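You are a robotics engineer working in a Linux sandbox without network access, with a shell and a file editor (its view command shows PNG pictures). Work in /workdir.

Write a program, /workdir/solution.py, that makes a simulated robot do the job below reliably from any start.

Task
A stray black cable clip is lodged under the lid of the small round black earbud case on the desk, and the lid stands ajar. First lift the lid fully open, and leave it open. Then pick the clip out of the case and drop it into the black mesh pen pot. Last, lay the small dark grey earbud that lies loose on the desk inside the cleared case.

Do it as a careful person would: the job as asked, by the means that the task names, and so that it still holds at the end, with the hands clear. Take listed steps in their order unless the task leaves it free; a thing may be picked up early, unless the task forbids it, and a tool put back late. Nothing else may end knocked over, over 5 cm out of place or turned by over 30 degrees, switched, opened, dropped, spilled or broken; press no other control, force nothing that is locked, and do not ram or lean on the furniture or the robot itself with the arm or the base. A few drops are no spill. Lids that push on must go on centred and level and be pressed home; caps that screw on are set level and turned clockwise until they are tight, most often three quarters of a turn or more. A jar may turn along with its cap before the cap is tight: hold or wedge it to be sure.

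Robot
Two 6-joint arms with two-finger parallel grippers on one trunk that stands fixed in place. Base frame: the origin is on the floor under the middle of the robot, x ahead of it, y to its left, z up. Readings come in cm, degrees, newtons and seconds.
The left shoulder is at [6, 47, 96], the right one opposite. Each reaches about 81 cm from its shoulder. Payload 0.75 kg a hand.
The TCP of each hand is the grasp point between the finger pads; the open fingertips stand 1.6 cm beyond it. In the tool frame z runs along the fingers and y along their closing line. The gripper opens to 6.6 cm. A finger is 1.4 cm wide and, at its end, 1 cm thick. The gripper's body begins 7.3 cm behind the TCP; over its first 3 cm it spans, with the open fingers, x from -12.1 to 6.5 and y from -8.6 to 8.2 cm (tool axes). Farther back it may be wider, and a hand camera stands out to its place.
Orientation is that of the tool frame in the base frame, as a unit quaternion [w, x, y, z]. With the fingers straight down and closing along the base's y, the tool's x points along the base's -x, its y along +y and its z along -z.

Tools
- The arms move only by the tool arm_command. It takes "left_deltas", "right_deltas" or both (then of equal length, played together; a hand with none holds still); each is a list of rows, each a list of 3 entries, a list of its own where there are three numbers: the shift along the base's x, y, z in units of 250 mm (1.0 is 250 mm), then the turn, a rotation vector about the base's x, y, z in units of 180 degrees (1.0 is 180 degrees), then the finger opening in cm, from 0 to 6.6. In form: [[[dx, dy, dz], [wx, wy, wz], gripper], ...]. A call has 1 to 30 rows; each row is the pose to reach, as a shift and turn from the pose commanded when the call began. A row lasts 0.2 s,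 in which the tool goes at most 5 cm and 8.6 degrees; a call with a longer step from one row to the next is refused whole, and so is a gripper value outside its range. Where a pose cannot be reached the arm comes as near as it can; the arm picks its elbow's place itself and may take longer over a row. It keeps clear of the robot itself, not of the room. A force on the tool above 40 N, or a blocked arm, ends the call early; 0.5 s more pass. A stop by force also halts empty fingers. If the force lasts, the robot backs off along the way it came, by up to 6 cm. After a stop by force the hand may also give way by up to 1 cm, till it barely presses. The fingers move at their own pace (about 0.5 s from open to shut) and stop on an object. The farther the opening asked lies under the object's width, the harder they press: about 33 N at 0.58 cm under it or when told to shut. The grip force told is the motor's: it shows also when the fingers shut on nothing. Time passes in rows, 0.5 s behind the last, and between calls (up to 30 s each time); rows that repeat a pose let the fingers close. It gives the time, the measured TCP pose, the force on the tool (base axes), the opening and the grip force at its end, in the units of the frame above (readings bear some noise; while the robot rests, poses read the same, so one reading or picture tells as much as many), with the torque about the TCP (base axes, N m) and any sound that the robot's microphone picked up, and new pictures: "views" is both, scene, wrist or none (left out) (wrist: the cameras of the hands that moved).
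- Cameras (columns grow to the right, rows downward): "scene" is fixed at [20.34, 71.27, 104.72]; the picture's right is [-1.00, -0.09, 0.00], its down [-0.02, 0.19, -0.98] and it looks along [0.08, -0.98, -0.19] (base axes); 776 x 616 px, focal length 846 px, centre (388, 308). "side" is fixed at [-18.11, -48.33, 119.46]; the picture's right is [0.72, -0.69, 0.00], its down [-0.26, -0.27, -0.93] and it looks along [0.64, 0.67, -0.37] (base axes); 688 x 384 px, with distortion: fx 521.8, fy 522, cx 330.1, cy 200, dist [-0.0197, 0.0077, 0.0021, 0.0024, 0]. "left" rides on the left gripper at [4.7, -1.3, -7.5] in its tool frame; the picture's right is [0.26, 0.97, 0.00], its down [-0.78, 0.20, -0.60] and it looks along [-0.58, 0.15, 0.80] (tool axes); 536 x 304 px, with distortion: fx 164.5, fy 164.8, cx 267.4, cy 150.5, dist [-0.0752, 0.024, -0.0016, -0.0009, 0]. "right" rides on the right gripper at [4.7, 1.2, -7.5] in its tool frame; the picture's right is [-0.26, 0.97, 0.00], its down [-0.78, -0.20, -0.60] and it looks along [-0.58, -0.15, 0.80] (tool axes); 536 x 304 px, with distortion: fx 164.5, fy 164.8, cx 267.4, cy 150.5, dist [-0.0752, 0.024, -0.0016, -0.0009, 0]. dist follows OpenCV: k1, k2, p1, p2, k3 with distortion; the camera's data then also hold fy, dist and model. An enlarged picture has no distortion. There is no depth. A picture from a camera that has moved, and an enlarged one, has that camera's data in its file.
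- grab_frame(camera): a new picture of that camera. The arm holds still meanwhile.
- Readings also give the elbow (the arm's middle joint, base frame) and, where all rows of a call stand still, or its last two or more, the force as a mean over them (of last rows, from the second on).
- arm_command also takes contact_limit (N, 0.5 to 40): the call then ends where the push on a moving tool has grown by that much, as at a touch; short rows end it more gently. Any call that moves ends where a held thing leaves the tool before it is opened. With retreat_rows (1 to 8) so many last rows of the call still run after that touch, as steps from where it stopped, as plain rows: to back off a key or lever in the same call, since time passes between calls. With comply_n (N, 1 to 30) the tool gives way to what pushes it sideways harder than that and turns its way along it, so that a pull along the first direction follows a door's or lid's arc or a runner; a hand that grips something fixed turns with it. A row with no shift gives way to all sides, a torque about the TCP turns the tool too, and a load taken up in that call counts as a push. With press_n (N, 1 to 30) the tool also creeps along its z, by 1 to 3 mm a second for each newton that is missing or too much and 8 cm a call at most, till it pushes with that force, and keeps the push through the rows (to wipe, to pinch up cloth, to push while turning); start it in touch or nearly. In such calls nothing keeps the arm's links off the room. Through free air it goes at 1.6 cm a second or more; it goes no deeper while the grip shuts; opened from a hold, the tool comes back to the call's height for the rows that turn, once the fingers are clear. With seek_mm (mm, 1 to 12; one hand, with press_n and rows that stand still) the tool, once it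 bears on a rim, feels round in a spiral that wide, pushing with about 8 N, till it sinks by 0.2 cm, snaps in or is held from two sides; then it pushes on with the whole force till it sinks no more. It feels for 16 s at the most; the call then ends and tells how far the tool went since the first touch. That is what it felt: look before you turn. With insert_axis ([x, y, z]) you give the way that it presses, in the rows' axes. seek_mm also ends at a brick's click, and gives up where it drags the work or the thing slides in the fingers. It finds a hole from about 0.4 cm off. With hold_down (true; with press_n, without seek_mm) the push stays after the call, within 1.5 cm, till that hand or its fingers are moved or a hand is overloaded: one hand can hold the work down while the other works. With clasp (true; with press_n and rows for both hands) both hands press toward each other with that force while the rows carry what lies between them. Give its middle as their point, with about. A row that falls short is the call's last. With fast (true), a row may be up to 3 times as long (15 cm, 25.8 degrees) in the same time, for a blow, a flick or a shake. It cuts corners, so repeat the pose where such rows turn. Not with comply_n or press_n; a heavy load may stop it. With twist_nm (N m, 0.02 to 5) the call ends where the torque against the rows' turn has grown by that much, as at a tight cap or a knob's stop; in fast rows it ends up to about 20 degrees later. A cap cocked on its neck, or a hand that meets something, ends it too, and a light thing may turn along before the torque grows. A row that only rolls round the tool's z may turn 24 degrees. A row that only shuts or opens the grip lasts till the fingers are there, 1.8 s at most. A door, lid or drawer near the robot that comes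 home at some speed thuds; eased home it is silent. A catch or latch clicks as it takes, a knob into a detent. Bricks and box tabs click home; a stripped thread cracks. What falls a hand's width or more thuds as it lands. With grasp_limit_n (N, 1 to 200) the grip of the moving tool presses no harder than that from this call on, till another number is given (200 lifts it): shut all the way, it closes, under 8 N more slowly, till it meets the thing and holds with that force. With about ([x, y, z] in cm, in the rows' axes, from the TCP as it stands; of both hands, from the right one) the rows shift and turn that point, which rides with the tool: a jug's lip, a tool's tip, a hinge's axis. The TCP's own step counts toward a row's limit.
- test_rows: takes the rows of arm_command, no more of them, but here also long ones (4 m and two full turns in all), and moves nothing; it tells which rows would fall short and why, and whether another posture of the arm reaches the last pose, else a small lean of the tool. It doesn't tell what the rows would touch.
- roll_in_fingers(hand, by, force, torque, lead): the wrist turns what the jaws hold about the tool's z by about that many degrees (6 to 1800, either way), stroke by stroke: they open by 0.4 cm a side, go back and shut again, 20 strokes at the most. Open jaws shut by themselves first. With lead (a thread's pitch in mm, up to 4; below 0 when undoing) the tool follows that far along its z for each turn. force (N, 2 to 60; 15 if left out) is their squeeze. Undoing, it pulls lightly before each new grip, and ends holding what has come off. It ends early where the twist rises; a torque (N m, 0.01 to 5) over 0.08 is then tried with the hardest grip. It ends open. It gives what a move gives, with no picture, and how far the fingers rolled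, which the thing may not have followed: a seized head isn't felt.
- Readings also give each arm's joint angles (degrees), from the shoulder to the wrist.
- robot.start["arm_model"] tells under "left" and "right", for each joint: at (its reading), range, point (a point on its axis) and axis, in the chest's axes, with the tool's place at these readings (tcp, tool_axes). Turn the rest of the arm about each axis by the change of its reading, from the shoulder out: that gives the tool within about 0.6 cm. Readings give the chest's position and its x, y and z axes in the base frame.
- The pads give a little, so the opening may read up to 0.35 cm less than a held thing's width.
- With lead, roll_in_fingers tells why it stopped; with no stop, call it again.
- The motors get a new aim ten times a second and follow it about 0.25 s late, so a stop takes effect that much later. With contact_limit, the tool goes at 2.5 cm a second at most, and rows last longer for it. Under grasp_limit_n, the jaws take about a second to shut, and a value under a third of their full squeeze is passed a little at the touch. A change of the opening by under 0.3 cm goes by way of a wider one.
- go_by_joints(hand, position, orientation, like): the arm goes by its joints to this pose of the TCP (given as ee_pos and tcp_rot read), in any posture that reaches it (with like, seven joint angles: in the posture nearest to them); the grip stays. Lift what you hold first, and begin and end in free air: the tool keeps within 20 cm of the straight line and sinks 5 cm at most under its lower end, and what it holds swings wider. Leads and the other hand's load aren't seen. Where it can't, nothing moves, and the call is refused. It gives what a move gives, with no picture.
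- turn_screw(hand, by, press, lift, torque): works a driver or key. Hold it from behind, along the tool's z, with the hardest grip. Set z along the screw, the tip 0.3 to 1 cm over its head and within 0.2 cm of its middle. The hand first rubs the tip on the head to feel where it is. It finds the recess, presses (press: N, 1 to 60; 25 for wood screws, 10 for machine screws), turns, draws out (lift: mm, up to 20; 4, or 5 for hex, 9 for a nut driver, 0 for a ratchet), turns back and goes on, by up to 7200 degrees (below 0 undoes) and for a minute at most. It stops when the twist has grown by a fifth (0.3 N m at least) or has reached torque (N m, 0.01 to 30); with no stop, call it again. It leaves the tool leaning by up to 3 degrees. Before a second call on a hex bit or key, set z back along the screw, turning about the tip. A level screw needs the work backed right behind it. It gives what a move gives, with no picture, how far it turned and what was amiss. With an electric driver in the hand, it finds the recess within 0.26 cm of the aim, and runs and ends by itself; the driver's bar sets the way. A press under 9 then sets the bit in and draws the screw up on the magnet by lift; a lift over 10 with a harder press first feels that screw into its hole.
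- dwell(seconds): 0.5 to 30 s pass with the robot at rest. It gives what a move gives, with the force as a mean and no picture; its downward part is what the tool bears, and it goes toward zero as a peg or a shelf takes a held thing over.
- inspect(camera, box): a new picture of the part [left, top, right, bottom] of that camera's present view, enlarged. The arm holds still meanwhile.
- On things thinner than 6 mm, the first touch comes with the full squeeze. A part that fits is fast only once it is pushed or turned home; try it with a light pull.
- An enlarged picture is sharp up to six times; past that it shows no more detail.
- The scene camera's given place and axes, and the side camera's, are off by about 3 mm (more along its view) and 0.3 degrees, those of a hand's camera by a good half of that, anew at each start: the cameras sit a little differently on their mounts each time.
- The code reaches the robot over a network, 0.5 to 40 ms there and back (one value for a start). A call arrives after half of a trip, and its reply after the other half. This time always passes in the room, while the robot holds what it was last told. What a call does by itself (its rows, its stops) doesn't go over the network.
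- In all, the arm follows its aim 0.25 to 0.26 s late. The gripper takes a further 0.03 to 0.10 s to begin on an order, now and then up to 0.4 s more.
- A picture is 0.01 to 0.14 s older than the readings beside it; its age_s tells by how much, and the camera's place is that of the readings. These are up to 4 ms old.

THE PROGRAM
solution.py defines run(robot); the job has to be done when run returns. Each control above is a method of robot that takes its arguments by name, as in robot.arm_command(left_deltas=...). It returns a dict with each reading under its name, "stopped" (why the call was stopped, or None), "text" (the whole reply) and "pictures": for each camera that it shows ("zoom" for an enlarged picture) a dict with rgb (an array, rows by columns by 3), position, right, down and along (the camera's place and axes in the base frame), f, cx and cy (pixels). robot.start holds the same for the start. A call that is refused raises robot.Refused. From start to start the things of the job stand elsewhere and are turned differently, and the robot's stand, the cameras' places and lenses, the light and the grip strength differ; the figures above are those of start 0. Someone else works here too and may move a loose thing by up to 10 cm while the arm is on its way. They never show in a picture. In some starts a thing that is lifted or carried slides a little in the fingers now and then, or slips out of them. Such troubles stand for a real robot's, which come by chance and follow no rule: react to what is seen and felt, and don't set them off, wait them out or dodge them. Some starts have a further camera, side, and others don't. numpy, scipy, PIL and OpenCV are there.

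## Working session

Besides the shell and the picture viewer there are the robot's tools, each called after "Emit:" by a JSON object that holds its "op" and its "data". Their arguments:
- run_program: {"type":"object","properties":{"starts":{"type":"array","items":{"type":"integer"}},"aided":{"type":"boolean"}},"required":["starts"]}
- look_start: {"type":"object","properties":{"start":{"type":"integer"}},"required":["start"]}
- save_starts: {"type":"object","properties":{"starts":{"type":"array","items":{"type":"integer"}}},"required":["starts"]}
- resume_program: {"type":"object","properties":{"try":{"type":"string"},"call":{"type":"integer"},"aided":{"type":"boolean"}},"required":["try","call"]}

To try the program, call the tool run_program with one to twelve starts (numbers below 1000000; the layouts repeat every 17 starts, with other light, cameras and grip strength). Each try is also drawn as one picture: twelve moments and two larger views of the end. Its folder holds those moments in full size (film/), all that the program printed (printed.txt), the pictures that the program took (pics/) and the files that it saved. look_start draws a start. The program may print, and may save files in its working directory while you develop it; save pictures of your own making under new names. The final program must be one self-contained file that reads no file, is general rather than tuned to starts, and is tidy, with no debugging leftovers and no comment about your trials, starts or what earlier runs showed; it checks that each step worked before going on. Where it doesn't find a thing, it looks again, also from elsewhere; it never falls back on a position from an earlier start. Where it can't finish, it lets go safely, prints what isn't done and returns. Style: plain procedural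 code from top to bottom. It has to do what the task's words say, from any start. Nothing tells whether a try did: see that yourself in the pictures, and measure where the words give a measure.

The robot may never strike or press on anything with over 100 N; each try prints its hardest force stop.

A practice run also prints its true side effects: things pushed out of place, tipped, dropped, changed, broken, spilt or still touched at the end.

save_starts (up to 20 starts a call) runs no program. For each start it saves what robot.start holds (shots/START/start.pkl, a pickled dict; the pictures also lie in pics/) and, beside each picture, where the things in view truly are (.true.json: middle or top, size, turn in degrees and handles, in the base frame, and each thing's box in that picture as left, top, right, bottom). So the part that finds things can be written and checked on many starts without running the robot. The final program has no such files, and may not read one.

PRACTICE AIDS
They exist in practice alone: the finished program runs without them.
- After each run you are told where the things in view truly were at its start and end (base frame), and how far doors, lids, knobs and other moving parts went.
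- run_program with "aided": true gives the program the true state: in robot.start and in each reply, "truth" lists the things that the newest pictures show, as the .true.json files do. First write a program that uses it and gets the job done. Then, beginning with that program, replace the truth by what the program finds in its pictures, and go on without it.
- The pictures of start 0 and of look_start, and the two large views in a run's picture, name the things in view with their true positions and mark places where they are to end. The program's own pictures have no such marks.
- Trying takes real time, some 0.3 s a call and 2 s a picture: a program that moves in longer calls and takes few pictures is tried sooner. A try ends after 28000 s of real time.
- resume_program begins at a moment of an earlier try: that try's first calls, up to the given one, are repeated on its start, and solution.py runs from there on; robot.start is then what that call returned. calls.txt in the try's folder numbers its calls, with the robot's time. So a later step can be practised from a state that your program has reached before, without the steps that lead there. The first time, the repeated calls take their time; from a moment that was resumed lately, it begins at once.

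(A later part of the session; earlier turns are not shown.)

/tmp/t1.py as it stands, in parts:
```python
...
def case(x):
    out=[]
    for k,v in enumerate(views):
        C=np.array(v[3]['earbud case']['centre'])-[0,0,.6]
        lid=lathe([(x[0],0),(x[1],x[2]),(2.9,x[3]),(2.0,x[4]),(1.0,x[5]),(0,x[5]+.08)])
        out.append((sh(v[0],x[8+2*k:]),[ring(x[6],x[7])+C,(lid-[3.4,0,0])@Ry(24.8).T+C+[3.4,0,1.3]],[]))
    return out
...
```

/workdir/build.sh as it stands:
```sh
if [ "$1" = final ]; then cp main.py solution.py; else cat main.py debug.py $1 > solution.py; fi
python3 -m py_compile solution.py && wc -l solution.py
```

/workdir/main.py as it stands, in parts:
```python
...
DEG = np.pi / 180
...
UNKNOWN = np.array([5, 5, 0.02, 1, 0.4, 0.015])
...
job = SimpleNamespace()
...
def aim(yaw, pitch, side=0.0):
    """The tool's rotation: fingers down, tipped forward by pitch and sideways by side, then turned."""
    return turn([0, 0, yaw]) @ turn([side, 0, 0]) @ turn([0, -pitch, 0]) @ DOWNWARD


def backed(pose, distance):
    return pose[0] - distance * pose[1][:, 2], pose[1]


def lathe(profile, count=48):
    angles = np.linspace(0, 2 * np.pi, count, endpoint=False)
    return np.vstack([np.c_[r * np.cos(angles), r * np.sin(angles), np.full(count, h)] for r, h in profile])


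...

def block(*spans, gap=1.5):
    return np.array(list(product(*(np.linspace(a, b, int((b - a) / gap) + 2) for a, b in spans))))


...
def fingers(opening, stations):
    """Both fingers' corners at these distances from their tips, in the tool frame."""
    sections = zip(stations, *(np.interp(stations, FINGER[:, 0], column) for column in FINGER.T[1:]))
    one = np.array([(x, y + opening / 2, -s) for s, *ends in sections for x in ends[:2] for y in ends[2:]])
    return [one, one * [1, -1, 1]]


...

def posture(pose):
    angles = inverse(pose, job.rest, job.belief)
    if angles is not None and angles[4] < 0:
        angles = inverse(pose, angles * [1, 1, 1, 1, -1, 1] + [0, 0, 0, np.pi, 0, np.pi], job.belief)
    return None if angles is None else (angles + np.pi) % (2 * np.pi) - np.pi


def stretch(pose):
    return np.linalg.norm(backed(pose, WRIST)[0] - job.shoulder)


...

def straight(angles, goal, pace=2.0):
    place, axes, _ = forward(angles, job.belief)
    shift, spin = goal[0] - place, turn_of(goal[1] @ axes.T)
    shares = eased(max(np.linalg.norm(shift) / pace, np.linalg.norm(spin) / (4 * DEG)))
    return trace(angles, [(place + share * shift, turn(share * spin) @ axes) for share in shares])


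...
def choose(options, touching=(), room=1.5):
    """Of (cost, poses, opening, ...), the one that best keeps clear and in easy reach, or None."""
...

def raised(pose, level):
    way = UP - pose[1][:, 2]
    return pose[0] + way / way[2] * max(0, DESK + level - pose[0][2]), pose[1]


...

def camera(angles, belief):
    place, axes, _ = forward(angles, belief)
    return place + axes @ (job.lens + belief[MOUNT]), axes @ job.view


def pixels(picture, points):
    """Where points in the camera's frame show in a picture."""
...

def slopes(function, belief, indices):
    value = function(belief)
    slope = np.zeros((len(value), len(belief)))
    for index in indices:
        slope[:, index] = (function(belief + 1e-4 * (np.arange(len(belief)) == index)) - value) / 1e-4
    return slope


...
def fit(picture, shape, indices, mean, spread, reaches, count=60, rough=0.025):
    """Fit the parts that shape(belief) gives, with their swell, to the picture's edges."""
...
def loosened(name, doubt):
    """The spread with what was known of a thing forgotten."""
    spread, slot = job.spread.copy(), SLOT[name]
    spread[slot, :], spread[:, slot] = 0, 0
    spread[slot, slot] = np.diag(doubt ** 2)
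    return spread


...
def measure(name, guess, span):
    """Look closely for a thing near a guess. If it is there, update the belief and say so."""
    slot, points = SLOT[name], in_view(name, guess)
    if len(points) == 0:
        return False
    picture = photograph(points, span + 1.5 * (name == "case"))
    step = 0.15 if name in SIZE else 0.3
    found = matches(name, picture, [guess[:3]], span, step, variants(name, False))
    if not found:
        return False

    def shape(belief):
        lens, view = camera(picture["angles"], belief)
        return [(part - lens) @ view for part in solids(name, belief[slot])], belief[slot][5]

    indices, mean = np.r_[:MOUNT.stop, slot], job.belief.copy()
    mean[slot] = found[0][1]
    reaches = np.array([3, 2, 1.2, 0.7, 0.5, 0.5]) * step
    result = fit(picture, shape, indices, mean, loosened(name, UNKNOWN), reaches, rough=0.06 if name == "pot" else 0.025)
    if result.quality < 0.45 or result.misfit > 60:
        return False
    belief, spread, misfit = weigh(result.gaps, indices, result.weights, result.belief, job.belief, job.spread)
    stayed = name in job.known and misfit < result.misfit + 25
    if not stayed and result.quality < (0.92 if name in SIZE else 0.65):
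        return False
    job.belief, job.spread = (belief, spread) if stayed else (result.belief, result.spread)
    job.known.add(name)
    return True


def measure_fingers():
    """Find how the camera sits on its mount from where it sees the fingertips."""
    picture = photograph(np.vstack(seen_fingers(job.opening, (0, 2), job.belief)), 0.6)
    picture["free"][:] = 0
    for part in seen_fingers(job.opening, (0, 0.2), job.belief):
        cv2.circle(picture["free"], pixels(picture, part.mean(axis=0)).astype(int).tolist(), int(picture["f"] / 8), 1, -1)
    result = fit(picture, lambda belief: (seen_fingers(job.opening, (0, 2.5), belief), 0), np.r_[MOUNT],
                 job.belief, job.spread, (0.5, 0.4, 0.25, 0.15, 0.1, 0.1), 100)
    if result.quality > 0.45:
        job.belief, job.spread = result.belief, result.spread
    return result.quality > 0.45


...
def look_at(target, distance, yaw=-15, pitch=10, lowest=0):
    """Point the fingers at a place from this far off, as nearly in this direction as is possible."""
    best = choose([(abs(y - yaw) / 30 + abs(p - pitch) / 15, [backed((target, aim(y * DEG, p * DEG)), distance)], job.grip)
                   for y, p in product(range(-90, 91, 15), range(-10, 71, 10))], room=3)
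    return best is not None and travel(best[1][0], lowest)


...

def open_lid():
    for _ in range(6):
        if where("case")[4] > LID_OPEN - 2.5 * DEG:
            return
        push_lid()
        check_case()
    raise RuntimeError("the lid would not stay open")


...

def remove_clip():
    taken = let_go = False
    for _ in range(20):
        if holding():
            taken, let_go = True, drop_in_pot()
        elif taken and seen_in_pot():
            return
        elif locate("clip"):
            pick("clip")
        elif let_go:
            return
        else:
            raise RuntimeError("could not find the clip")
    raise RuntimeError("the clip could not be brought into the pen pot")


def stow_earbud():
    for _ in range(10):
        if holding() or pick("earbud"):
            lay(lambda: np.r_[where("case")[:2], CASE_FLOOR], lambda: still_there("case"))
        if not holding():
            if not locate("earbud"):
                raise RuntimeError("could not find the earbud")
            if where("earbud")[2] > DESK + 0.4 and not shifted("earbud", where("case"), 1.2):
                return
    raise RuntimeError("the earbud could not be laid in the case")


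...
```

```bash
cd /workdir; python3 - <<'E'
s=open('main.py').read()
def rep(a,b):
    global s
    assert s.count(a)==1,(s.count(a),a)
    s=s.replace(a,b)
rep('''    result = fit(picture, shape, indices, mean, loosened(name, UNKNOWN), reaches, rough=0.06 if name == "pot" else 0.025)
''','''    rough = 0.06 if name == "pot" else 0.025
    result = fit(picture, shape, indices, mean, loosened(name, UNKNOWN), reaches, rough=rough)
''')
rep('''        cv2.circle(picture["free"], pixels(picture, part.mean(axis=0)).astype(int).tolist(), int(picture["f"] / 8), 1, -1)
''','''        tip = pixels(picture, part.mean(axis=0)).astype(int).tolist()
        cv2.circle(picture["free"], tip, int(picture["f"] / 8), 1, -1)
''')
rep('''    best = choose([(abs(y - yaw) / 30 + abs(p - pitch) / 15, [backed((target, aim(y * DEG, p * DEG)), distance)], job.grip)
                   for y, p in product(range(-90, 91, 15), range(-10, 71, 10))], room=3)
''','''    ways = [(abs(y - yaw) / 30 + abs(p - pitch) / 15, aim(y * DEG, p * DEG))
            for y, p in product(range(-90, 91, 15), range(-10, 71, 10))]
    best = choose([(cost, [backed((target, axes), distance)], job.grip) for cost, axes in ways], room=3)
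''')
rep('''def backed(pose, distance):
''','''def backed(pose, distance):
    """The pose drawn back along the fingers."""
''')
rep('''def lathe(profile, count=48):
''','''def lathe(profile, count=48):
    """Points on level circles, each given as (radius, height)."""
''')
rep('''def block(*spans, gap=1.5):
''','''def block(*spans, gap=1.5):
    """A grid of points that fills a box."""
''')
rep('''def posture(pose):
''','''def posture(pose):
    """The joint readings for a pose with the wrist bent the usual way, or None."""
''')
rep('''def stretch(pose):
''','''def stretch(pose):
    """How far the wrist is from the shoulder."""
''')
rep('''def straight(angles, goal, pace=2.0):
''','''def straight(angles, goal, pace=2.0):
    """Joint readings along a straight line to the goal, at most pace apart, or None."""
''')
rep('''def raised(pose, level):
''','''def raised(pose, level):
    """The pose drawn up and back to at least this height over the desk."""
''')
rep('''def camera(angles, belief):
''','''def camera(angles, belief):
    """The place and axes of the hand's camera."""
''')
rep('''def slopes(function, belief, indices):
''','''def slopes(function, belief, indices):
    """How a function of the belief changes with these entries of it."""
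''')
rep('''def open_lid():
''','''def open_lid():
    """Push the lid until it is seen to stand fully open."""
''')
rep('''def remove_clip():
''','''def remove_clip():
    """Take the clip from wherever it lies until it is in the pen pot."""
''')
rep('''def stow_earbud():
''','''def stow_earbud():
    """Take the earbud from wherever it lies until it is seen near the middle of the case."""
''')
open('main.py','w').write(s)
E
awk 'length>120{print FILENAME": "FNR": "length}' main.py; sh build.sh final; python3 -c "print([ (n,n%17) for n in range(204,221)])"
```

```text
1089 solution.py
[(204, 0), (205, 1), (206, 2), (207, 3), (208, 4), (209, 5), (210, 6), (211, 7), (212, 8), (213, 9), (214, 10), (215, 11), (216, 12), (217, 13), (218, 14), (219, 15), (220, 16)]
```

Emit:
{"op": "run_program", "data": {"starts": [211,212,204,206,208,210,214,215,218,220]}}

```text
start 211: the program ran to its end; ended at 245 s after 222 calls; force stops 0; side effects: none; picture: runs/018_start211/film.png
truly, at the start (base frame, cm): earbud case lid middle [45.7, 17.2, 78.8], turned to 24.8 degrees (shut 0.0, open 100.0); cable clip middle [45.0, 17.2, 76.4], turned -90.0 degrees; pen pot middle [45.9, 7.6, 80.2], turned 3.0 degrees; left earbud middle [55.2, 9.9, 75.6], turned 133.0 degrees; earbud case well top [45.0, 17.2, 76.1], turned -100.0 degrees; earbud case middle [45.0, 17.2, 75.9], turned -90.0 degrees; laptop second ctrl key middle [52.8, 41.9, 76.6], slid to -0.0 (shut 0.0, open 0.1); laptop second shift key middle [53.7, 43.7, 76.6], slid to -0.0 (shut 0.0, open 0.1); laptop space key middle [44.0, 51.8, 76.6], slid to -0.0 (shut 0.0, open 0.1); laptop enter key middle [55.4, 44.6, 76.6], slid to -0.0 (shut 0.0, open 0.1); black laptop middle [45.2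, 51.5, 75.9], turned -48.0 degrees; laptop letter n key middle [46.4, 52.0, 76.6], slid to -0.0 (shut 0.0, open 0.1); red video plug middle [59.6, 37.2, 76.0], turned 42.0 degrees; laptop letter b key middle [45.1, 53.4, 76.6], slid to -0.0 (shut 0.0, open 0.1); clear pen middle [62.7, 24.8, 76.3], turned -68.0 degrees; laptop letter v key middle [43.9, 54.8, 76.6], slid to -0.0 (shut 0.0, open 0.1)
truly, at the end (base frame, cm): earbud case lid middle [50.6, 17.1, 79.8], turned to 100.0 degrees (shut 0.0, open 100.0); cable clip middle [38.8, 4.8, 76.0], turned 83.0 degrees; pen pot middle [38.3, 4.7, 80.2], turned 3.0 degrees; left earbud middle [45.3, 17.7, 76.4], turned 173.0 degrees; earbud case well top [45.8, 17.5, 76.1], turned -105.0 degrees; earbud case middle [45.8, 17.5, 75.9], turned -95.0 degrees; clear pen middle [62.7, 24.8, 76.3], turned -68.0 degrees; sticky note pad middle [64.6, 16.8, 75.7], turned -87.0 degrees; jack adapter middle [73.8, 12.7, 91.9], turned -40.0 degrees; red video plug middle [59.6, 37.2, 76.0], turned 42.0 degrees; laptop second ctrl key middle [52.8, 41.9, 76.6], slid to -0.0 (shut 0.0, open 0.1); usb adapter middle [73.7, 5.4, 91.8], turned -98.0 degrees; laptop fn key middle [50.6, 44.4, 76.6], slid to -0.0 (shut 0.0, open 0.1); laptop second shift key middle [53.7, 43.7, 76.6], slid to -0.0 (shut 0.0, open 0.1); laptop second alt key middle [48.7, 46.5, 76.6], slid to -0.0 (shut 0.0, open 0.1); laptop enter key middle [55.4, 44.6, 76.6], slid to -0.0 (shut 0.0, open 0.1)
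truly, parts that move: earbud case lid turns from 0 (shut) to 100 (open) degrees: 24.8 at the start, 24.8 to 100 on the way, 100 at the end; laptop second ctrl key slides from 0 (shut) to 1 (open) mm: -0 at the start, -0 to -0 on the way, -0 at the end; laptop second shift key slides from 0 (shut) to 1 (open) mm: -0 at the start, -0 to -0 on the way, -0 at the end; laptop space key slides from 0 (shut) to 1 (open) mm: -0 at the start, -0 to -0 on the way, -0 at the end; laptop enter key slides from 0 (shut) to 1 (open) mm: -0 at the start, -0 to -0 on the way, -0 at the end; laptop letter n key slides from 0 (shut) to 1 (open) mm: -0 at the start, -0 to -0 on the way, -0 at the end; laptop letter b key slides from 0 (shut) to 1 (open) mm: -0 at the start, -0 to -0 on the way, -0 at the end; laptop letter v key slides from 0 (shut) to 1 (open) mm: -0 at the start, -0 to -0 on the way, -0 at the end

start 212: the program ran to its end; ended at 214 s after 165 calls; force stops 0; side effects: none; picture: runs/018_start212/film.png
truly, at the start (base frame, cm): earbud case lid middle [45.7, 22.1, 78.8], turned to 24.8 degrees (shut 0.0, open 100.0); cable clip middle [45.0, 22.1, 76.4], turned -90.0 degrees; pen pot middle [38.8, -0.4, 80.2], turned 37.0 degrees; left earbud middle [50.4, 2.9, 75.6], turned -64.0 degrees; earbud case well top [45.0, 22.1, 76.1], turned -100.0 degrees; earbud case middle [45.0, 22.1, 75.9], turned -90.0 degrees
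truly, at the end (base frame, cm): earbud case lid middle [50.5, 21.9, 79.8], turned to 100.0 degrees (shut 0.0, open 100.0); cable clip middle [39.0, -0.4, 76.0], turned 134.0 degrees; pen pot middle [38.8, -0.4, 80.2], turned 37.0 degrees; left earbud middle [45.7, 21.9, 76.4], turned 0.0 degrees; earbud case well top [45.7, 21.9, 76.1], turned -100.0 degrees; earbud case middle [45.7, 21.9, 75.9], turned -90.0 degrees; clear pen middle [62.7, 29.8, 76.3], turned -68.0 degrees; sticky note pad middle [64.6, 21.8, 75.7], turned -87.0 degrees; clear pen button middle [65.6, 22.6, 76.8], slid to -0.0 (shut 0.0, open 0.4); jack adapter middle [73.9, 17.7, 91.9], turned -40.0 degrees; red video plug middle [59.6, 42.2, 76.0], turned 42.0 degrees; laptop second ctrl key middle [52.8, 46.9, 76.6], slid to -0.0 (shut 0.0, open 0.1); usb adapter middle [73.7, 10.4, 91.8], turned -98.0 degrees; laptop fn key middle [50.6, 49.4, 76.6], slid to -0.0 (shut 0.0, open 0.1); laptop second shift key middle [53.7, 48.7, 76.6], slid to -0.0 (shut 0.0, open 0.1); bench side speaker level knob middle [56.1, -41.2, 97.0], turned to 135.0 degrees (shut 0.0, open 270.0)
truly, parts that move: earbud case lid turns from 0 (shut) to 100 (open) degrees: 24.8 at the start, 24.8 to 100 on the way, 100 at the end; bench side speaker level knob turns from 0 (shut) to 270 (open) degrees: 135 at the start, 135 to 135 on the way, 135 at the end; grey laptop lid turns from 0 (shut) to 105 (open) degrees: -0 at the start, -0 to -0 on the way, -0 at the end; clear pen button slides from 0 (shut) to 4 (open) mm: -0 at the start, -0 to -0 on the way, -0 at the end; volume knob turns from 0 (shut) to 270 (open) degrees: 0 at the start, 0 to 0 on the way, 0 at the end; mic gain knob turns from 0 (shut) to 270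 (open) degrees: 0 at the start, 0 to 0 on the way, 0 at the end; laptop second ctrl key slides from 0 (shut) to 1 (open) mm: -0 at the start, -0 to -0 on the way, -0 at the end; laptop fn key slides from 0 (shut) to 1 (open) mm: -0 at the start, -0 to -0 on the way, -0 at the end

start 204: the program ran to its end; ended at 189 s after 151 calls; force stops 0; side effects: none; picture: runs/018_start204/film.png
truly, at the start (base frame, cm): earbud case lid middle [38.8, 10.0, 78.8], turned to 24.8 degrees (shut 0.0, open 100.0); cable clip middle [38.1, 10.0, 76.4], turned -90.0 degrees; pen pot middle [39.7, -10.9, 80.2], turned -82.0 degrees; left earbud middle [31.0, -9.4, 75.6], turned -5.0 degrees; earbud case well top [38.1, 10.0, 76.1], turned -100.0 degrees; bench side speaker power button middle [62.2, -27.1, 96.8], slid to -0.0 (shut 0.0, open 0.2); earbud case middle [38.1, 10.0, 75.9], turned -90.0 degrees; bench side speaker level knob middle [56.1, -41.2, 97.0], turned to 135.0 degrees (shut 0.0, open 270.0); grey laptop lid middle [45.8, -40.0, 77.0], turned to -0.0 degrees (shut 0.0, open 105.0); grey laptop middle [45.8, -40.1, 75.9], turned -147.0 degrees; tube cap middle [72.2, -22.9, 91.6], turned -76.0 degrees; mouse middle [67.8, -15.3, 77.4], turned -66.0 degrees; monitor power button middle [75.9, -8.6, 94.7], slid to -0.0 (shut 0.0, open 0.2)
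truly, at the end (base frame, cm): earbud case lid middle [44.9, 9.6, 79.8], turned to 100.0 degrees (shut 0.0, open 100.0); cable clip middle [39.8, -12.0, 76.2], turned 127.0 degrees; pen pot middle [39.7, -10.9, 80.2], turned -82.0 degrees; left earbud middle [39.9, 9.3, 76.4], turned 0.0 degrees; earbud case well top [40.1, 9.3, 76.1], turned -96.0 degrees; earbud case middle [40.1, 9.3, 75.9], turned -86.0 degrees; bench side speaker level knob middle [56.1, -41.2, 97.0], turned to 135.0 degrees (shut 0.0, open 270.0); sticky note pad middle [64.6, 21.8, 75.7], turned -87.0 degrees; usb adapter middle [73.7, 10.4, 91.8], turned -98.0 degrees; volume knob middle [69.6, 7.8, 77.8], turned to 0.0 degrees (shut 0.0, open 270.0); clear pen middle [62.7, 29.8, 76.3], turned -68.0 degrees; jack adapter middle [73.8, 17.7, 91.9], turned -40.0 degrees; mic gain knob middle [69.5, 0.8, 78.0], turned to 0.0 degrees (shut 0.0, open 270.0); phantom power button middle [70.0, 2.7, 77.6], slid to -0.0 (shut 0.0, open 0.2); line gain knob middle [69.4, -3.7, 78.0], turned to 0.0 degrees (shut 0.0, open 270.0); grey laptop lid middle [45.8, -40.0, 77.0], turned to -0.0 degrees (shut 0.0, open 105.0)
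truly, parts that move: earbud case lid turns from 0 (shut) to 100 (open) degrees: 24.8 at the start, 24.8 to 100 on the way, 100 at the end; bench side speaker power button slides from 0 (shut) to 2 (open) mm: -0 at the start, -0 to -0 on the way, -0 at the end; bench side speaker level knob turns from 0 (shut) to 270 (open) degrees: 135 at the start, 135 to 135 on the way, 135 at the end; grey laptop lid turns from 0 (shut) to 105 (open) degrees: -0 at the start, -0 to -0 on the way, -0 at the end; monitor power button slides from 0 (shut) to 2 (open) mm: -0 at the start, -0 to -0 on the way, -0 at the end; laptop second ctrl key slides from 0 (shut) to 1 (open) mm: -0 at the start, -0 to -0 on the way, -0 at the end; laptop second shift key slides from 0 (shut) to 1 (open) mm: -0 at the start, -0 to -0 on the way, -0 at the end; laptop enter key slides from 0 (shut) to 1 (open) mm: -0 at the start, -0 to -0 on the way, -0 at the end

start 206: the program ran to its end; ended at 270 s after 287 calls; force stops 0; side effects: none; picture: runs/018_start206/film.png
truly, at the start (base frame, cm): earbud case lid middle [40.7, 4.5, 78.8], turned to 24.8 degrees (shut 0.0, open 100.0); cable clip middle [40.0, 4.5, 76.4], turned -90.0 degrees; pen pot middle [41.0, -12.1, 80.2], turned -163.0 degrees; left earbud middle [50.8, 5.4, 75.6], turned 160.0 degrees; earbud case well top [40.0, 4.5, 76.1], turned -100.0 degrees; bench side speaker power button middle [57.2, -27.1, 96.8], slid to -0.0 (shut 0.0, open 0.2); earbud case middle [40.0, 4.5, 75.9], turned -90.0 degrees; bench side speaker level knob middle [51.1, -41.2, 97.0], turned to 135.0 degrees (shut 0.0, open 270.0); tube cap middle [67.2, -22.9, 91.6], turned -76.0 degrees; monitor power button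 middle [70.9, -8.6, 94.7], slid to -0.0 (shut 0.0, open 0.2); monitor brighter button middle [70.8, -6.2, 94.7], slid to -0.0 (shut 0.0, open 0.2); monitor dimmer button middle [70.7, -4.0, 94.7], slid to -0.0 (shut 0.0, open 0.2); mouse middle [62.8, -15.3, 77.4], turned -66.0 degrees; line gain knob middle [64.4, -3.7, 78.0], turned to 0.0 degrees (shut 0.0, open 270.0); mouse click button middle [64.8, -13.0, 78.0], slid to -0.0 (shut 0.0, open 0.1); mouse wheel middle [65.2, -14.2, 77.9], turned to 0.0 degrees (shut 0.0, open 360.0)
truly, at the end (base frame, cm): earbud case lid middle [45.1, 4.3, 79.8], turned to 100.0 degrees (shut 0.0, open 100.0); cable clip middle [42.8, -13.0, 76.0], turned 151.0 degrees; pen pot middle [41.0, -12.1, 80.2], turned -163.0 degrees; left earbud middle [40.1, 4.2, 76.4], turned -163.0 degrees; earbud case well top [40.3, 4.3, 76.1], turned -100.0 degrees; earbud case middle [40.3, 4.3, 75.9], turned -90.0 degrees; bench side speaker level knob middle [51.1, -41.2, 97.0], turned to 135.0 degrees (shut 0.0, open 270.0); usb adapter middle [68.7, 10.4, 91.8], turned -98.0 degrees; volume knob middle [64.6, 7.8, 77.8], turned to 0.0 degrees (shut 0.0, open 270.0); mic gain knob middle [64.5, 0.8, 78.0], turned to 0.0 degrees (shut 0.0, open 270.0); phantom power button middle [65.0, 2.7, 77.6], slid to -0.0 (shut 0.0, open 0.2); line gain knob middle [64.4, -3.7, 78.0], turned to 0.0 degrees (shut 0.0, open 270.0); sticky note pad middle [59.6, 21.8, 75.7], turned -87.0 degrees; jack adapter middle [68.8, 17.7, 91.9], turned -40.0 degrees; clear pen button middle [60.6, 22.6, 76.8], slid to -0.0 (shut 0.0, open 0.4); monitor dimmer button middle [70.7, -4.0, 94.7], slid to -0.0 (shut 0.0, open 0.2)
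truly, parts that move: earbud case lid turns from 0 (shut) to 100 (open) degrees: 24.8 at the start, 24.8 to 100 on the way, 100 at the end; bench side speaker power button slides from 0 (shut) to 2 (open) mm: -0 at the start, -0 to -0 on the way, -0 at the end; bench side speaker level knob turns from 0 (shut) to 270 (open) degrees: 135 at the start, 135 to 135 on the way, 135 at the end; monitor power button slides from 0 (shut) to 2 (open) mm: -0 at the start, -0 to -0 on the way, -0 at the end; monitor brighter button slides from 0 (shut) to 2 (open) mm: -0 at the start, -0 to -0 on the way, -0 at the end; monitor dimmer button slides from 0 (shut) to 2 (open) mm: -0 at the start, -0 to -0 on the way, -0 at the end; line gain knob turns from 0 (shut) to 270 (open) degrees: 0 at the start, 0 to 0 on the way, 0 at the end; mouse click button slides from 0 (shut) to 1 (open) mm: -0 at the start, -0 to -0 on the way, -0 at the end

start 208: the program ran to its end; ended at 275 s after 209 calls; force stops 0; side effects: none; picture: runs/018_start208/film.png
truly, at the start (base frame, cm): earbud case lid middle [45.6, 15.0, 78.8], turned to 24.8 degrees (shut 0.0, open 100.0); cable clip middle [44.9, 15.0, 76.4], turned -90.0 degrees; pen pot middle [40.1, 3.7, 80.2], turned -179.0 degrees; left earbud middle [52.5, 14.0, 75.6], turned -103.0 degrees; earbud case well top [44.9, 15.0, 76.1], turned -100.0 degrees; bench side speaker power button middle [57.2, -22.1, 96.8], slid to -0.0 (shut 0.0, open 0.2); jack adapter middle [68.9, 22.7, 91.9], turned -40.0 degrees; clear pen middle [57.7, 34.8, 76.3], turned -68.0 degrees; monitor screen middle [72.8, 18.6, 108.2], turned to -0.0 degrees (shut 0.0, open 16.0); laptop second ctrl key middle [47.8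, 51.9, 76.6], slid to -0.0 (shut 0.0, open 0.1); usb adapter middle [68.7, 15.4, 91.8], turned -98.0 degrees; red video plug middle [54.6, 47.2, 76.0], turned 42.0 degrees; sticky note pad middle [59.6, 26.8, 75.7], turned -87.0 degrees; earbud case middle [44.9, 15.0, 75.9], turned -90.0 degrees; bench side speaker level knob middle [51.1, -36.2, 97.0], turned to 135.0 degrees (shut 0.0, open 270.0); laptop fn key middle [45.6, 54.4, 76.6], slid to -0.0 (shut 0.0, open 0.1)
truly, at the end (base frame, cm): earbud case lid middle [50.1, 15.1, 79.8], turned to 100.0 degrees (shut 0.0, open 100.0); cable clip middle [39.6, 3.9, 76.0], turned -31.0 degrees; pen pot middle [40.1, 3.7, 80.2], turned -179.0 degrees; left earbud middle [45.4, 15.4, 76.4], turned 104.0 degrees; earbud case well top [45.3, 15.4, 76.1], turned -104.0 degrees; earbud case middle [45.3, 15.4, 75.9], turned -94.0 degrees; usb adapter middle [68.7, 15.4, 91.8], turned -98.0 degrees; jack adapter middle [68.9, 22.7, 91.9], turned -40.0 degrees; sticky note pad middle [59.6, 26.8, 75.7], turned -87.0 degrees; volume knob middle [64.6, 12.7, 77.8], turned to 0.0 degrees (shut 0.0, open 270.0); phantom power button middle [65.0, 7.7, 77.6], slid to -0.0 (shut 0.0, open 0.2); mic gain knob middle [64.5, 5.7, 78.0], turned to 0.0 degrees (shut 0.0, open 270.0); clear pen middle [57.7, 34.8, 76.3], turned -68.0 degrees; bench side speaker level knob middle [51.1, -36.2, 97.0], turned to 135.0 degrees (shut 0.0, open 270.0); line gain knob middle [64.4, 1.2, 78.0], turned to 0.0 degrees (shut 0.0, open 270.0); monitor dimmer button middle [70.7, 0.9, 94.7], slid to -0.0 (shut 0.0, open 0.2)
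truly, parts that move: earbud case lid turns from 0 (shut) to 100 (open) degrees: 24.8 at the start, 24.8 to 100 on the way, 100 at the end; bench side speaker power button slides from 0 (shut) to 2 (open) mm: -0 at the start, -0 to -0 on the way, -0 at the end; monitor screen turns from 0 (shut) to 16 (open) degrees: -0 at the start, -0 to -0 on the way, -0 at the end; laptop second ctrl key slides from 0 (shut) to 1 (open) mm: -0 at the start, -0 to -0 on the way, -0 at the end; bench side speaker level knob turns from 0 (shut) to 270 (open) degrees: 135 at the start, 135 to 135 on the way, 135 at the end; laptop fn key slides from 0 (shut) to 1 (open) mm: -0 at the start, -0 to -0 on the way, -0 at the end; laptop second shift key slides from 0 (shut) to 1 (open) mm: -0 at the start, -0 to -0 on the way, -0 at the end; grey laptop lid turns from 0 (shut) to 105 (open) degrees: -0 at the start, -0 to -0 on the way, -0 at the end

start 210: the program ran to its end; ended at 203 s after 161 calls; force stops 0; side effects: none; picture: runs/018_start210/film.png
truly, at the start (base frame, cm): earbud case lid middle [45.7, 16.6, 78.8], turned to 24.8 degrees (shut 0.0, open 100.0); cable clip middle [45.0, 16.6, 76.4], turned -90.0 degrees; pen pot middle [37.6, -10.2, 80.2], turned 144.0 degrees; left earbud middle [56.6, 13.5, 75.6], turned 101.0 degrees; earbud case well top [45.0, 16.6, 76.1], turned -100.0 degrees; laptop second ctrl key middle [52.8, 46.9, 76.6], slid to -0.0 (shut 0.0, open 0.1); laptop fn key middle [50.6, 49.4, 76.6], slid to -0.0 (shut 0.0, open 0.1); laptop second alt key middle [48.7, 51.5, 76.6], slid to -0.0 (shut 0.0, open 0.1); earbud case middle [45.0, 16.6, 75.9], turned -90.0 degrees; laptop second shift key middle [53.7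, 48.7, 76.6], slid to -0.0 (shut 0.0, open 0.1); laptop comma key middle [48.9, 54.1, 76.6], slid to -0.0 (shut 0.0, open 0.1); laptop enter key middle [55.4, 49.6, 76.6], slid to -0.0 (shut 0.0, open 0.1); red video plug middle [59.6, 42.2, 76.0], turned 42.0 degrees; laptop letter m key middle [47.6, 55.5, 76.6], slid to -0.0 (shut 0.0, open 0.1); laptop space key middle [44.0, 56.8, 76.6], slid to -0.0 (shut 0.0, open 0.1); laptop letter n key middle [46.4, 56.9, 76.6], slid to -0.0 (shut 0.0, open 0.1)
truly, at the end (base frame, cm): earbud case lid middle [50.4, 16.6, 79.8], turned to 100.0 degrees (shut 0.0, open 100.0); cable clip middle [38.6, -10.9, 76.0], turned -58.0 degrees; pen pot middle [37.6, -10.2, 80.2], turned 144.0 degrees; left earbud middle [45.6, 16.7, 76.4], turned 91.0 degrees; earbud case well top [45.6, 16.6, 76.1], turned -100.0 degrees; earbud case middle [45.6, 16.6, 75.9], turned -90.0 degrees; sticky note pad middle [64.6, 21.8, 75.7], turned -87.0 degrees; clear pen middle [62.7, 29.8, 76.3], turned -68.0 degrees; jack adapter middle [73.9, 17.7, 91.9], turned -40.0 degrees; usb adapter middle [73.7, 10.4, 91.8], turned -98.0 degrees; volume knob middle [69.6, 7.7, 77.8], turned to 0.0 degrees (shut 0.0, open 270.0); bench side speaker level knob middle [56.1, -41.2, 97.0], turned to 135.0 degrees (shut 0.0, open 270.0); mic gain knob middle [69.5, 0.7, 78.0], turned to 0.0 degrees (shut 0.0, open 270.0); red video plug middle [59.6, 42.2, 76.0], turned 42.0 degrees; laptop second ctrl key middle [52.8, 46.9, 76.6], slid to -0.0 (shut 0.0, open 0.1); usb hub middle [72.0, 31.1, 75.9], turned -93.0 degrees
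truly, parts that move: earbud case lid turns from 0 (shut) to 100 (open) degrees: 24.8 at the start, 24.8 to 100 on the way, 100 at the end; laptop second ctrl key slides from 0 (shut) to 1 (open) mm: -0 at the start, -0 to -0 on the way, -0 at the end; laptop fn key slides from 0 (shut) to 1 (open) mm: -0 at the start, -0 to -0 on the way, -0 at the end; laptop second alt key slides from 0 (shut) to 1 (open) mm: -0 at the start, -0 to -0 on the way, -0 at the end; laptop second shift key slides from 0 (shut) to 1 (open) mm: -0 at the start, -0 to -0 on the way, -0 at the end; laptop comma key slides from 0 (shut) to 1 (open) mm: -0 at the start, -0 to -0 on the way, -0 at the end; laptop enter key slides from 0 (shut) to 1 (open) mm: -0 at the start, -0 to -0 on the way, -0 at the end; laptop letter m key slides from 0 (shut) to 1 (open) mm: -0 at the start, -0 to -0 on the way, -0 at the end

start 214: the program ran to its end; ended at 199 s after 171 calls; force stops 0; side effects: none; picture: runs/018_start214/film.png
truly, at the start (base frame, cm): earbud case lid middle [40.7, 28.0, 78.8], turned to 24.8 degrees (shut 0.0, open 100.0); cable clip middle [40.0, 28.0, 76.4], turned -90.0 degrees; pen pot middle [36.1, 17.9, 80.2], turned 104.0 degrees; left earbud middle [28.4, 17.0, 75.6], turned -73.0 degrees; earbud case well top [40.0, 28.0, 76.1], turned -100.0 degrees; bench side speaker level knob middle [51.1, -41.2, 97.0], turned to 135.0 degrees (shut 0.0, open 270.0); bench side speaker power button middle [57.2, -27.1, 96.8], slid to -0.0 (shut 0.0, open 0.2); grey laptop lid middle [40.8, -40.0, 77.0], turned to -0.0 degrees (shut 0.0, open 105.0); grey laptop middle [40.8, -40.1, 75.9], turned -147.0 degrees; isolation pad middle [66.6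, -39.3, 92.5], turned -112.0 degrees; bench side speaker middle [67.4, -39.6, 111.2], turned -112.0 degrees; laptop second alt key middle [43.7, 51.5, 76.6], slid to -0.0 (shut 0.0, open 0.1); laptop fn key middle [45.6, 49.4, 76.6], slid to -0.0 (shut 0.0, open 0.1); earbud case middle [40.0, 28.0, 75.9], turned -90.0 degrees; laptop second ctrl key middle [47.8, 46.9, 76.6], slid to -0.0 (shut 0.0, open 0.1); receipt middle [60.4, -45.7, 75.4]
truly, at the end (base frame, cm): earbud case lid middle [46.3, 28.3, 79.8], turned to 100.0 degrees (shut 0.0, open 100.0); cable clip middle [35.8, 18.1, 76.0], turned -30.0 degrees; pen pot middle [36.1, 17.9, 80.2], turned 105.0 degrees; left earbud middle [41.4, 28.5, 76.4], turned 179.0 degrees; earbud case well top [41.5, 28.5, 76.1], turned -102.0 degrees; earbud case middle [41.5, 28.5, 75.9], turned -92.0 degrees; clear pen middle [57.7, 29.8, 76.3], turned -68.0 degrees; laptop second ctrl key middle [47.8, 46.9, 76.6], slid to -0.0 (shut 0.0, open 0.1); red video plug middle [54.6, 42.2, 76.0], turned 42.0 degrees; laptop fn key middle [45.6, 49.4, 76.6], slid to -0.0 (shut 0.0, open 0.1); laptop second shift key middle [48.7, 48.7, 76.6], slid to -0.0 (shut 0.0, open 0.1); sticky note pad middle [59.6, 21.8, 75.7], turned -87.0 degrees; bench side speaker level knob middle [51.1, -41.2, 97.0], turned to 135.0 degrees (shut 0.0, open 270.0); laptop second alt key middle [43.7, 51.5, 76.6], slid to -0.0 (shut 0.0, open 0.1); laptop slash key middle [46.4, 51.3, 76.6], slid to -0.0 (shut 0.0, open 0.1); laptop enter key middle [50.4, 49.6, 76.6], slid to -0.0 (shut 0.0, open 0.1)
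truly, parts that move: earbud case lid turns from 0 (shut) to 100 (open) degrees: 24.8 at the start, 24.8 to 100 on the way, 100 at the end; bench side speaker level knob turns from 0 (shut) to 270 (open) degrees: 135 at the start, 135 to 135 on the way, 135 at the end; bench side speaker power button slides from 0 (shut) to 2 (open) mm: -0 at the start, -0 to -0 on the way, -0 at the end; grey laptop lid turns from 0 (shut) to 105 (open) degrees: -0 at the start, -0 to -0 on the way, -0 at the end; laptop second alt key slides from 0 (shut) to 1 (open) mm: -0 at the start, -0 to -0 on the way, -0 at the end; laptop fn key slides from 0 (shut) to 1 (open) mm: -0 at the start, -0 to -0 on the way, -0 at the end; laptop second ctrl key slides from 0 (shut) to 1 (open) mm: -0 at the start, -0 to -0 on the way, -0 at the end; laptop space key slides from 0 (shut) to 1 (open) mm: -0 at the start, -0 to -0 on the way, -0 at the end

start 215: the program ran to its end; ended at 202 s after 163 calls; force stops 0; side effects: none; picture: runs/018_start215/film.png
truly, at the start (base frame, cm): earbud case lid middle [45.7, 15.8, 78.8], turned to 24.8 degrees (shut 0.0, open 100.0); cable clip middle [45.0, 15.8, 76.4], turned -90.0 degrees; pen pot middle [50.6, -3.9, 80.2], turned 148.0 degrees; left earbud middle [35.0, 3.7, 75.6], turned 173.0 degrees; earbud case well top [45.0, 15.8, 76.1], turned -100.0 degrees; earbud case middle [45.0, 15.8, 75.9], turned -90.0 degrees; laptop fn key middle [50.6, 44.4, 76.6], slid to -0.0 (shut 0.0, open 0.1); laptop second ctrl key middle [52.8, 41.9, 76.6], slid to -0.0 (shut 0.0, open 0.1); laptop second alt key middle [48.7, 46.5, 76.6], slid to -0.0 (shut 0.0, open 0.1); laptop second shift key middle [53.7, 43.7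, 76.6], slid to -0.0 (shut 0.0, open 0.1); laptop slash key middle [51.4, 46.3, 76.6], slid to -0.0 (shut 0.0, open 0.1); laptop full stop key middle [50.1, 47.7, 76.6], slid to -0.0 (shut 0.0, open 0.1); laptop space key middle [44.0, 51.8, 76.6], slid to -0.0 (shut 0.0, open 0.1); laptop comma key middle [48.9, 49.1, 76.6], slid to -0.0 (shut 0.0, open 0.1); laptop letter m key middle [47.6, 50.5, 76.6], slid to -0.0 (shut 0.0, open 0.1); black laptop middle [45.2, 51.5, 75.9], turned -48.0 degrees
truly, at the end (base frame, cm): earbud case lid middle [51.3, 15.5, 79.8], turned to 100.0 degrees (shut 0.0, open 100.0); cable clip middle [51.3, -6.5, 76.2], turned -156.0 degrees; pen pot middle [50.6, -3.9, 80.2], turned 148.0 degrees; left earbud middle [46.4, 15.5, 76.4], turned 91.0 degrees; earbud case well top [46.5, 15.5, 76.1], turned -100.0 degrees; earbud case middle [46.5, 15.5, 75.9], turned -90.0 degrees; clear pen middle [62.7, 24.8, 76.3], turned -68.0 degrees; sticky note pad middle [64.6, 16.8, 75.7], turned -87.0 degrees; jack adapter middle [73.8, 12.7, 91.9], turned -40.0 degrees; usb adapter middle [73.7, 5.4, 91.8], turned -98.0 degrees; red video plug middle [59.6, 37.2, 76.0], turned 42.0 degrees; laptop second ctrl key middle [52.8, 41.9, 76.6], slid to -0.0 (shut 0.0, open 0.1); volume knob middle [69.6, 2.7, 77.8], turned to 0.0 degrees (shut 0.0, open 270.0); laptop fn key middle [50.6, 44.4, 76.6], slid to -0.0 (shut 0.0, open 0.1); laptop second shift key middle [53.7, 43.7, 76.6], slid to -0.0 (shut 0.0, open 0.1); usb hub middle [72.0, 26.1, 75.9], turned -93.0 degrees
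truly, parts that move: earbud case lid turns from 0 (shut) to 100 (open) degrees: 24.8 at the start, 24.8 to 100 on the way, 100 at the end; laptop fn key slides from 0 (shut) to 1 (open) mm: -0 at the start, -0 to -0 on the way, -0 at the end; laptop second ctrl key slides from 0 (shut) to 1 (open) mm: -0 at the start, -0 to -0 on the way, -0 at the end; laptop second alt key slides from 0 (shut) to 1 (open) mm: -0 at the start, -0 to -0 on the way, -0 at the end; laptop second shift key slides from 0 (shut) to 1 (open) mm: -0 at the start, -0 to -0 on the way, -0 at the end; laptop slash key slides from 0 (shut) to 1 (open) mm: -0 at the start, -0 to -0 on the way, -0 at the end; laptop full stop key slides from 0 (shut) to 1 (open) mm: -0 at the start, -0 to -0 on the way, -0 at the end; laptop space key slides from 0 (shut) to 1 (open) mm: -0 at the start, -0 to -0 on the way, -0 at the end

start 218: the program ran to its end; ended at 215 s after 187 calls; force stops 0; side effects: none; picture: runs/018_start218/film.png
truly, at the start (base frame, cm): earbud case lid middle [40.7, 26.0, 78.8], turned to 24.8 degrees (shut 0.0, open 100.0); cable clip middle [40.0, 26.0, 76.4], turned -90.0 degrees; pen pot middle [35.0, 8.0, 80.2], turned 101.0 degrees; left earbud middle [46.9, 25.9, 75.6], turned -1.0 degrees; earbud case well top [40.0, 26.0, 76.1], turned -100.0 degrees; earbud case middle [40.0, 26.0, 75.9], turned -90.0 degrees; bench side speaker power button middle [57.2, -27.1, 96.8], slid to -0.0 (shut 0.0, open 0.2); usb adapter middle [68.7, 10.4, 91.8], turned -98.0 degrees; monitor dimmer button middle [70.7, -4.1, 94.7], slid to -0.0 (shut 0.0, open 0.2); monitor brighter button middle [70.8, -6.3, 94.7], slid to -0.0 (shut 0.0, open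 0.2); mic gain knob middle [64.5, 0.7, 78.0], turned to 0.0 degrees (shut 0.0, open 270.0); line gain knob middle [64.4, -3.8, 78.0], turned to 0.0 degrees (shut 0.0, open 270.0); monitor power button middle [70.8, -8.7, 94.7], slid to -0.0 (shut 0.0, open 0.2); volume knob middle [64.6, 7.7, 77.8], turned to 0.0 degrees (shut 0.0, open 270.0); phantom power button middle [65.0, 2.7, 77.6], slid to -0.0 (shut 0.0, open 0.2); jack adapter middle [68.9, 17.7, 91.9], turned -40.0 degrees
truly, at the end (base frame, cm): earbud case lid middle [46.3, 25.7, 79.8], turned to 100.0 degrees (shut 0.0, open 100.0); cable clip middle [34.9, 8.0, 76.0], turned 149.0 degrees; pen pot middle [35.0, 8.0, 80.2], turned 101.0 degrees; left earbud middle [41.4, 25.8, 76.4], turned 88.0 degrees; earbud case well top [41.5, 25.8, 76.1], turned -102.0 degrees; earbud case middle [41.5, 25.8, 75.9], turned -92.0 degrees; clear pen middle [57.7, 29.8, 76.3], turned -68.0 degrees; sticky note pad middle [59.6, 21.8, 75.7], turned -87.0 degrees; laptop second ctrl key middle [47.8, 46.9, 76.6], slid to -0.0 (shut 0.0, open 0.1); red video plug middle [54.6, 42.2, 76.0], turned 42.0 degrees; laptop fn key middle [45.6, 49.4, 76.6], slid to -0.0 (shut 0.0, open 0.1); bench side speaker level knob middle [51.1, -41.2, 97.0], turned to 135.0 degrees (shut 0.0, open 270.0); laptop second shift key middle [48.7, 48.7, 76.6], slid to -0.0 (shut 0.0, open 0.1); jack adapter middle [68.9, 17.7, 91.9], turned -40.0 degrees; laptop second alt key middle [43.7, 51.5, 76.6], slid to -0.0 (shut 0.0, open 0.1); laptop enter key middle [50.4, 49.6, 76.6], slid to -0.0 (shut 0.0, open 0.1)
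truly, parts that move: earbud case lid turns from 0 (shut) to 100 (open) degrees: 24.8 at the start, 24.8 to 100 on the way, 100 at the end; bench side speaker power button slides from 0 (shut) to 2 (open) mm: -0 at the start, -0 to -0 on the way, -0 at the end; monitor dimmer button slides from 0 (shut) to 2 (open) mm: -0 at the start, -0 to -0 on the way, -0 at the end; monitor brighter button slides from 0 (shut) to 2 (open) mm: -0 at the start, -0 to -0 on the way, -0 at the end; mic gain knob turns from 0 (shut) to 270 (open) degrees: 0 at the start, 0 to 0 on the way, 0 at the end; line gain knob turns from 0 (shut) to 270 (open) degrees: 0 at the start, 0 to 0 on the way, 0 at the end; monitor power button slides from 0 (shut) to 2 (open) mm: -0 at the start, -0 to -0 on the way, -0 at the end; volume knob turns from 0 (shut) to 270 (open) degrees: 0 at the start, 0 to 0 on the way, 0 at the end

start 220: the program ran to its end; ended at 182 s after 155 calls; force stops 0; side effects: none; picture: runs/018_start220/film.png
truly, at the start (base frame, cm): earbud case lid middle [40.7, 33.0, 78.8], turned to 24.8 degrees (shut 0.0, open 100.0); cable clip middle [40.0, 33.0, 76.4], turned -90.0 degrees; pen pot middle [32.2, 1.8, 80.2], turned -119.0 degrees; left earbud middle [40.6, 18.5, 75.6], turned 77.0 degrees; earbud case well top [40.0, 33.0, 76.1], turned -100.0 degrees; bench side speaker level knob middle [51.1, -36.2, 97.0], turned to 135.0 degrees (shut 0.0, open 270.0); grey laptop lid middle [40.8, -35.0, 77.0], turned to -0.0 degrees (shut 0.0, open 105.0); grey laptop middle [40.8, -35.1, 75.9], turned -147.0 degrees; bench side speaker power button middle [57.2, -22.1, 96.8], slid to -0.0 (shut 0.0, open 0.2); isolation pad middle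 [66.6, -34.3, 92.5], turned -112.0 degrees; bench side speaker middle [67.4, -34.6, 111.2], turned -112.0 degrees; receipt middle [60.4, -40.7, 75.4]; grey laptop charging plug middle [59.3, -31.5, 76.0], turned 123.0 degrees; lighter middle [66.4, -38.4, 75.9], turned -78.0 degrees; earbud case middle [40.0, 33.0, 75.9], turned -90.0 degrees; silver pen button middle [56.3, -23.2, 75.8], slid to -0.0 (shut 0.0, open 0.4)
truly, at the end (base frame, cm): earbud case lid middle [45.7, 32.7, 79.8], turned to 100.0 degrees (shut 0.0, open 100.0); cable clip middle [32.0, 2.0, 76.0], turned -25.0 degrees; pen pot middle [32.2, 1.8, 80.2], turned -118.0 degrees; left earbud middle [40.8, 32.6, 76.4], turned 90.0 degrees; earbud case well top [40.9, 32.6, 76.1], turned -98.0 degrees; earbud case middle [40.9, 32.6, 75.9], turned -88.0 degrees; clear pen middle [57.7, 34.8, 76.3], turned -68.0 degrees; laptop second ctrl key middle [47.8, 51.9, 76.6], slid to -0.0 (shut 0.0, open 0.1); red video plug middle [54.6, 47.2, 76.0], turned 42.0 degrees; laptop fn key middle [45.6, 54.4, 76.6], slid to -0.0 (shut 0.0, open 0.1); sticky note pad middle [59.6, 26.8, 75.7], turned -87.0 degrees; laptop second shift key middle [48.7, 53.7, 76.6], slid to -0.0 (shut 0.0, open 0.1); bench side speaker level knob middle [51.1, -36.2, 97.0], turned to 135.0 degrees (shut 0.0, open 270.0); laptop second alt key middle [43.7, 56.5, 76.6], slid to -0.0 (shut 0.0, open 0.1); laptop slash key middle [46.4, 56.3, 76.6], slid to -0.0 (shut 0.0, open 0.1); laptop enter key middle [50.4, 54.6, 76.6], slid to -0.0 (shut 0.0, open 0.1)
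truly, parts that move: earbud case lid turns from 0 (shut) to 100 (open) degrees: 24.8 at the start, 24.8 to 100 on the way, 100 at the end; bench side speaker level knob turns from 0 (shut) to 270 (open) degrees: 135 at the start, 135 to 135 on the way, 135 at the end; grey laptop lid turns from 0 (shut) to 105 (open) degrees: -0 at the start, -0 to -0 on the way, -0 at the end; bench side speaker power button slides from 0 (shut) to 2 (open) mm: -0 at the start, -0 to -0 on the way, -0 at the end; silver pen button slides from 0 (shut) to 4 (open) mm: -0 at the start, -0 to -0 on the way, -0 at the end; laptop second ctrl key slides from 0 (shut) to 1 (open) mm: -0 at the start, -0 to -0 on the way, -0 at the end; laptop fn key slides from 0 (shut) to 1 (open) mm: -0 at the start, -0 to -0 on the way, -0 at the end; laptop second alt key slides from 0 (shut) to 1 (open) mm: -0 at the start, -0 to -0 on the way, -0 at the end
```

```bash
cd /workdir; cp main.py main_v4.py; cat runs/018_*/printed.txt | head; head -5 runs/018_start206/calls.txt | cut -c1-250; for s in 206 208 211; do echo "## $s"; python3 - <<E
import re
out=[]
for l in open('runs/018_start$s/calls.txt'):
    w=l.split()
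    k='z' if 'inspect' in l else 'g' if 'grab' in l else 'G' if 'grasp_limit' in l else 'M' if 'arm_command' in l else '?'
    out.append(k)
print(''.join(out))
E
done
```

```text
1 1.1 s dwell
2 2.1 s dwell
3 5.2 s arm_command
4 5.2 s grab_frame
5 5.4 s inspect
## 206
??MgzzzzzzMggggzMgggzgzzzgzzzzMggggzzzMggggzzzzMggggzMggggzzzzMgggzzzzMgggzzzMgggzzzzMgggzzzzMggggMMgggzMMMMMMMMgggzMMgggzzMMgggzzMzzMMMMMMMgggzMgggzgzzzzMgggzgzzzzgzMgggzgzzzzMgggzgzzzzgzzzzMggggzMMgggzgzzzzMMgggzMgggzgzzzzMgggzgzzMgggzMMMMzMMMgggzzMMMgggzMzMMMMMMMgggzMzMMMMMMMMMgggzzM
## 208
??MgzzzMgggzzzzMgggzzzzMgggzzzzMMgggzzzzMgggzzzzMggggMggggMMMMgggzMzMMMMMMMMgggMMMMMMMMMgggzgzMMMgggzMMMMMMMMMgggzMMgggzzMMMgggzzMzzMMMMMMMgggzMgggzMMMMzMMMgggzzMMMgggzMzMMMMMMMMgggzgzzzMMMgggzMzMMMMMMMMgggzzM
## 211
??MgzzzzzzMggggzzzzMggggzzzzMggggzzzzMggggzMgggzzzzMgggzzzzMgggzzzzMMgggzzzzMgggzzzMggggMggggMMMggggzzzMMgzzzMgzMMgggzgzMMMgggzMMMMMMMMMgggzMMgggzzMMMgggzzMzzMMMMMMMMgggzMgggzMMMMzMMgggzzMMgggzMzMMMMMMMgggzMzMMMMMMMMgggzzM
```

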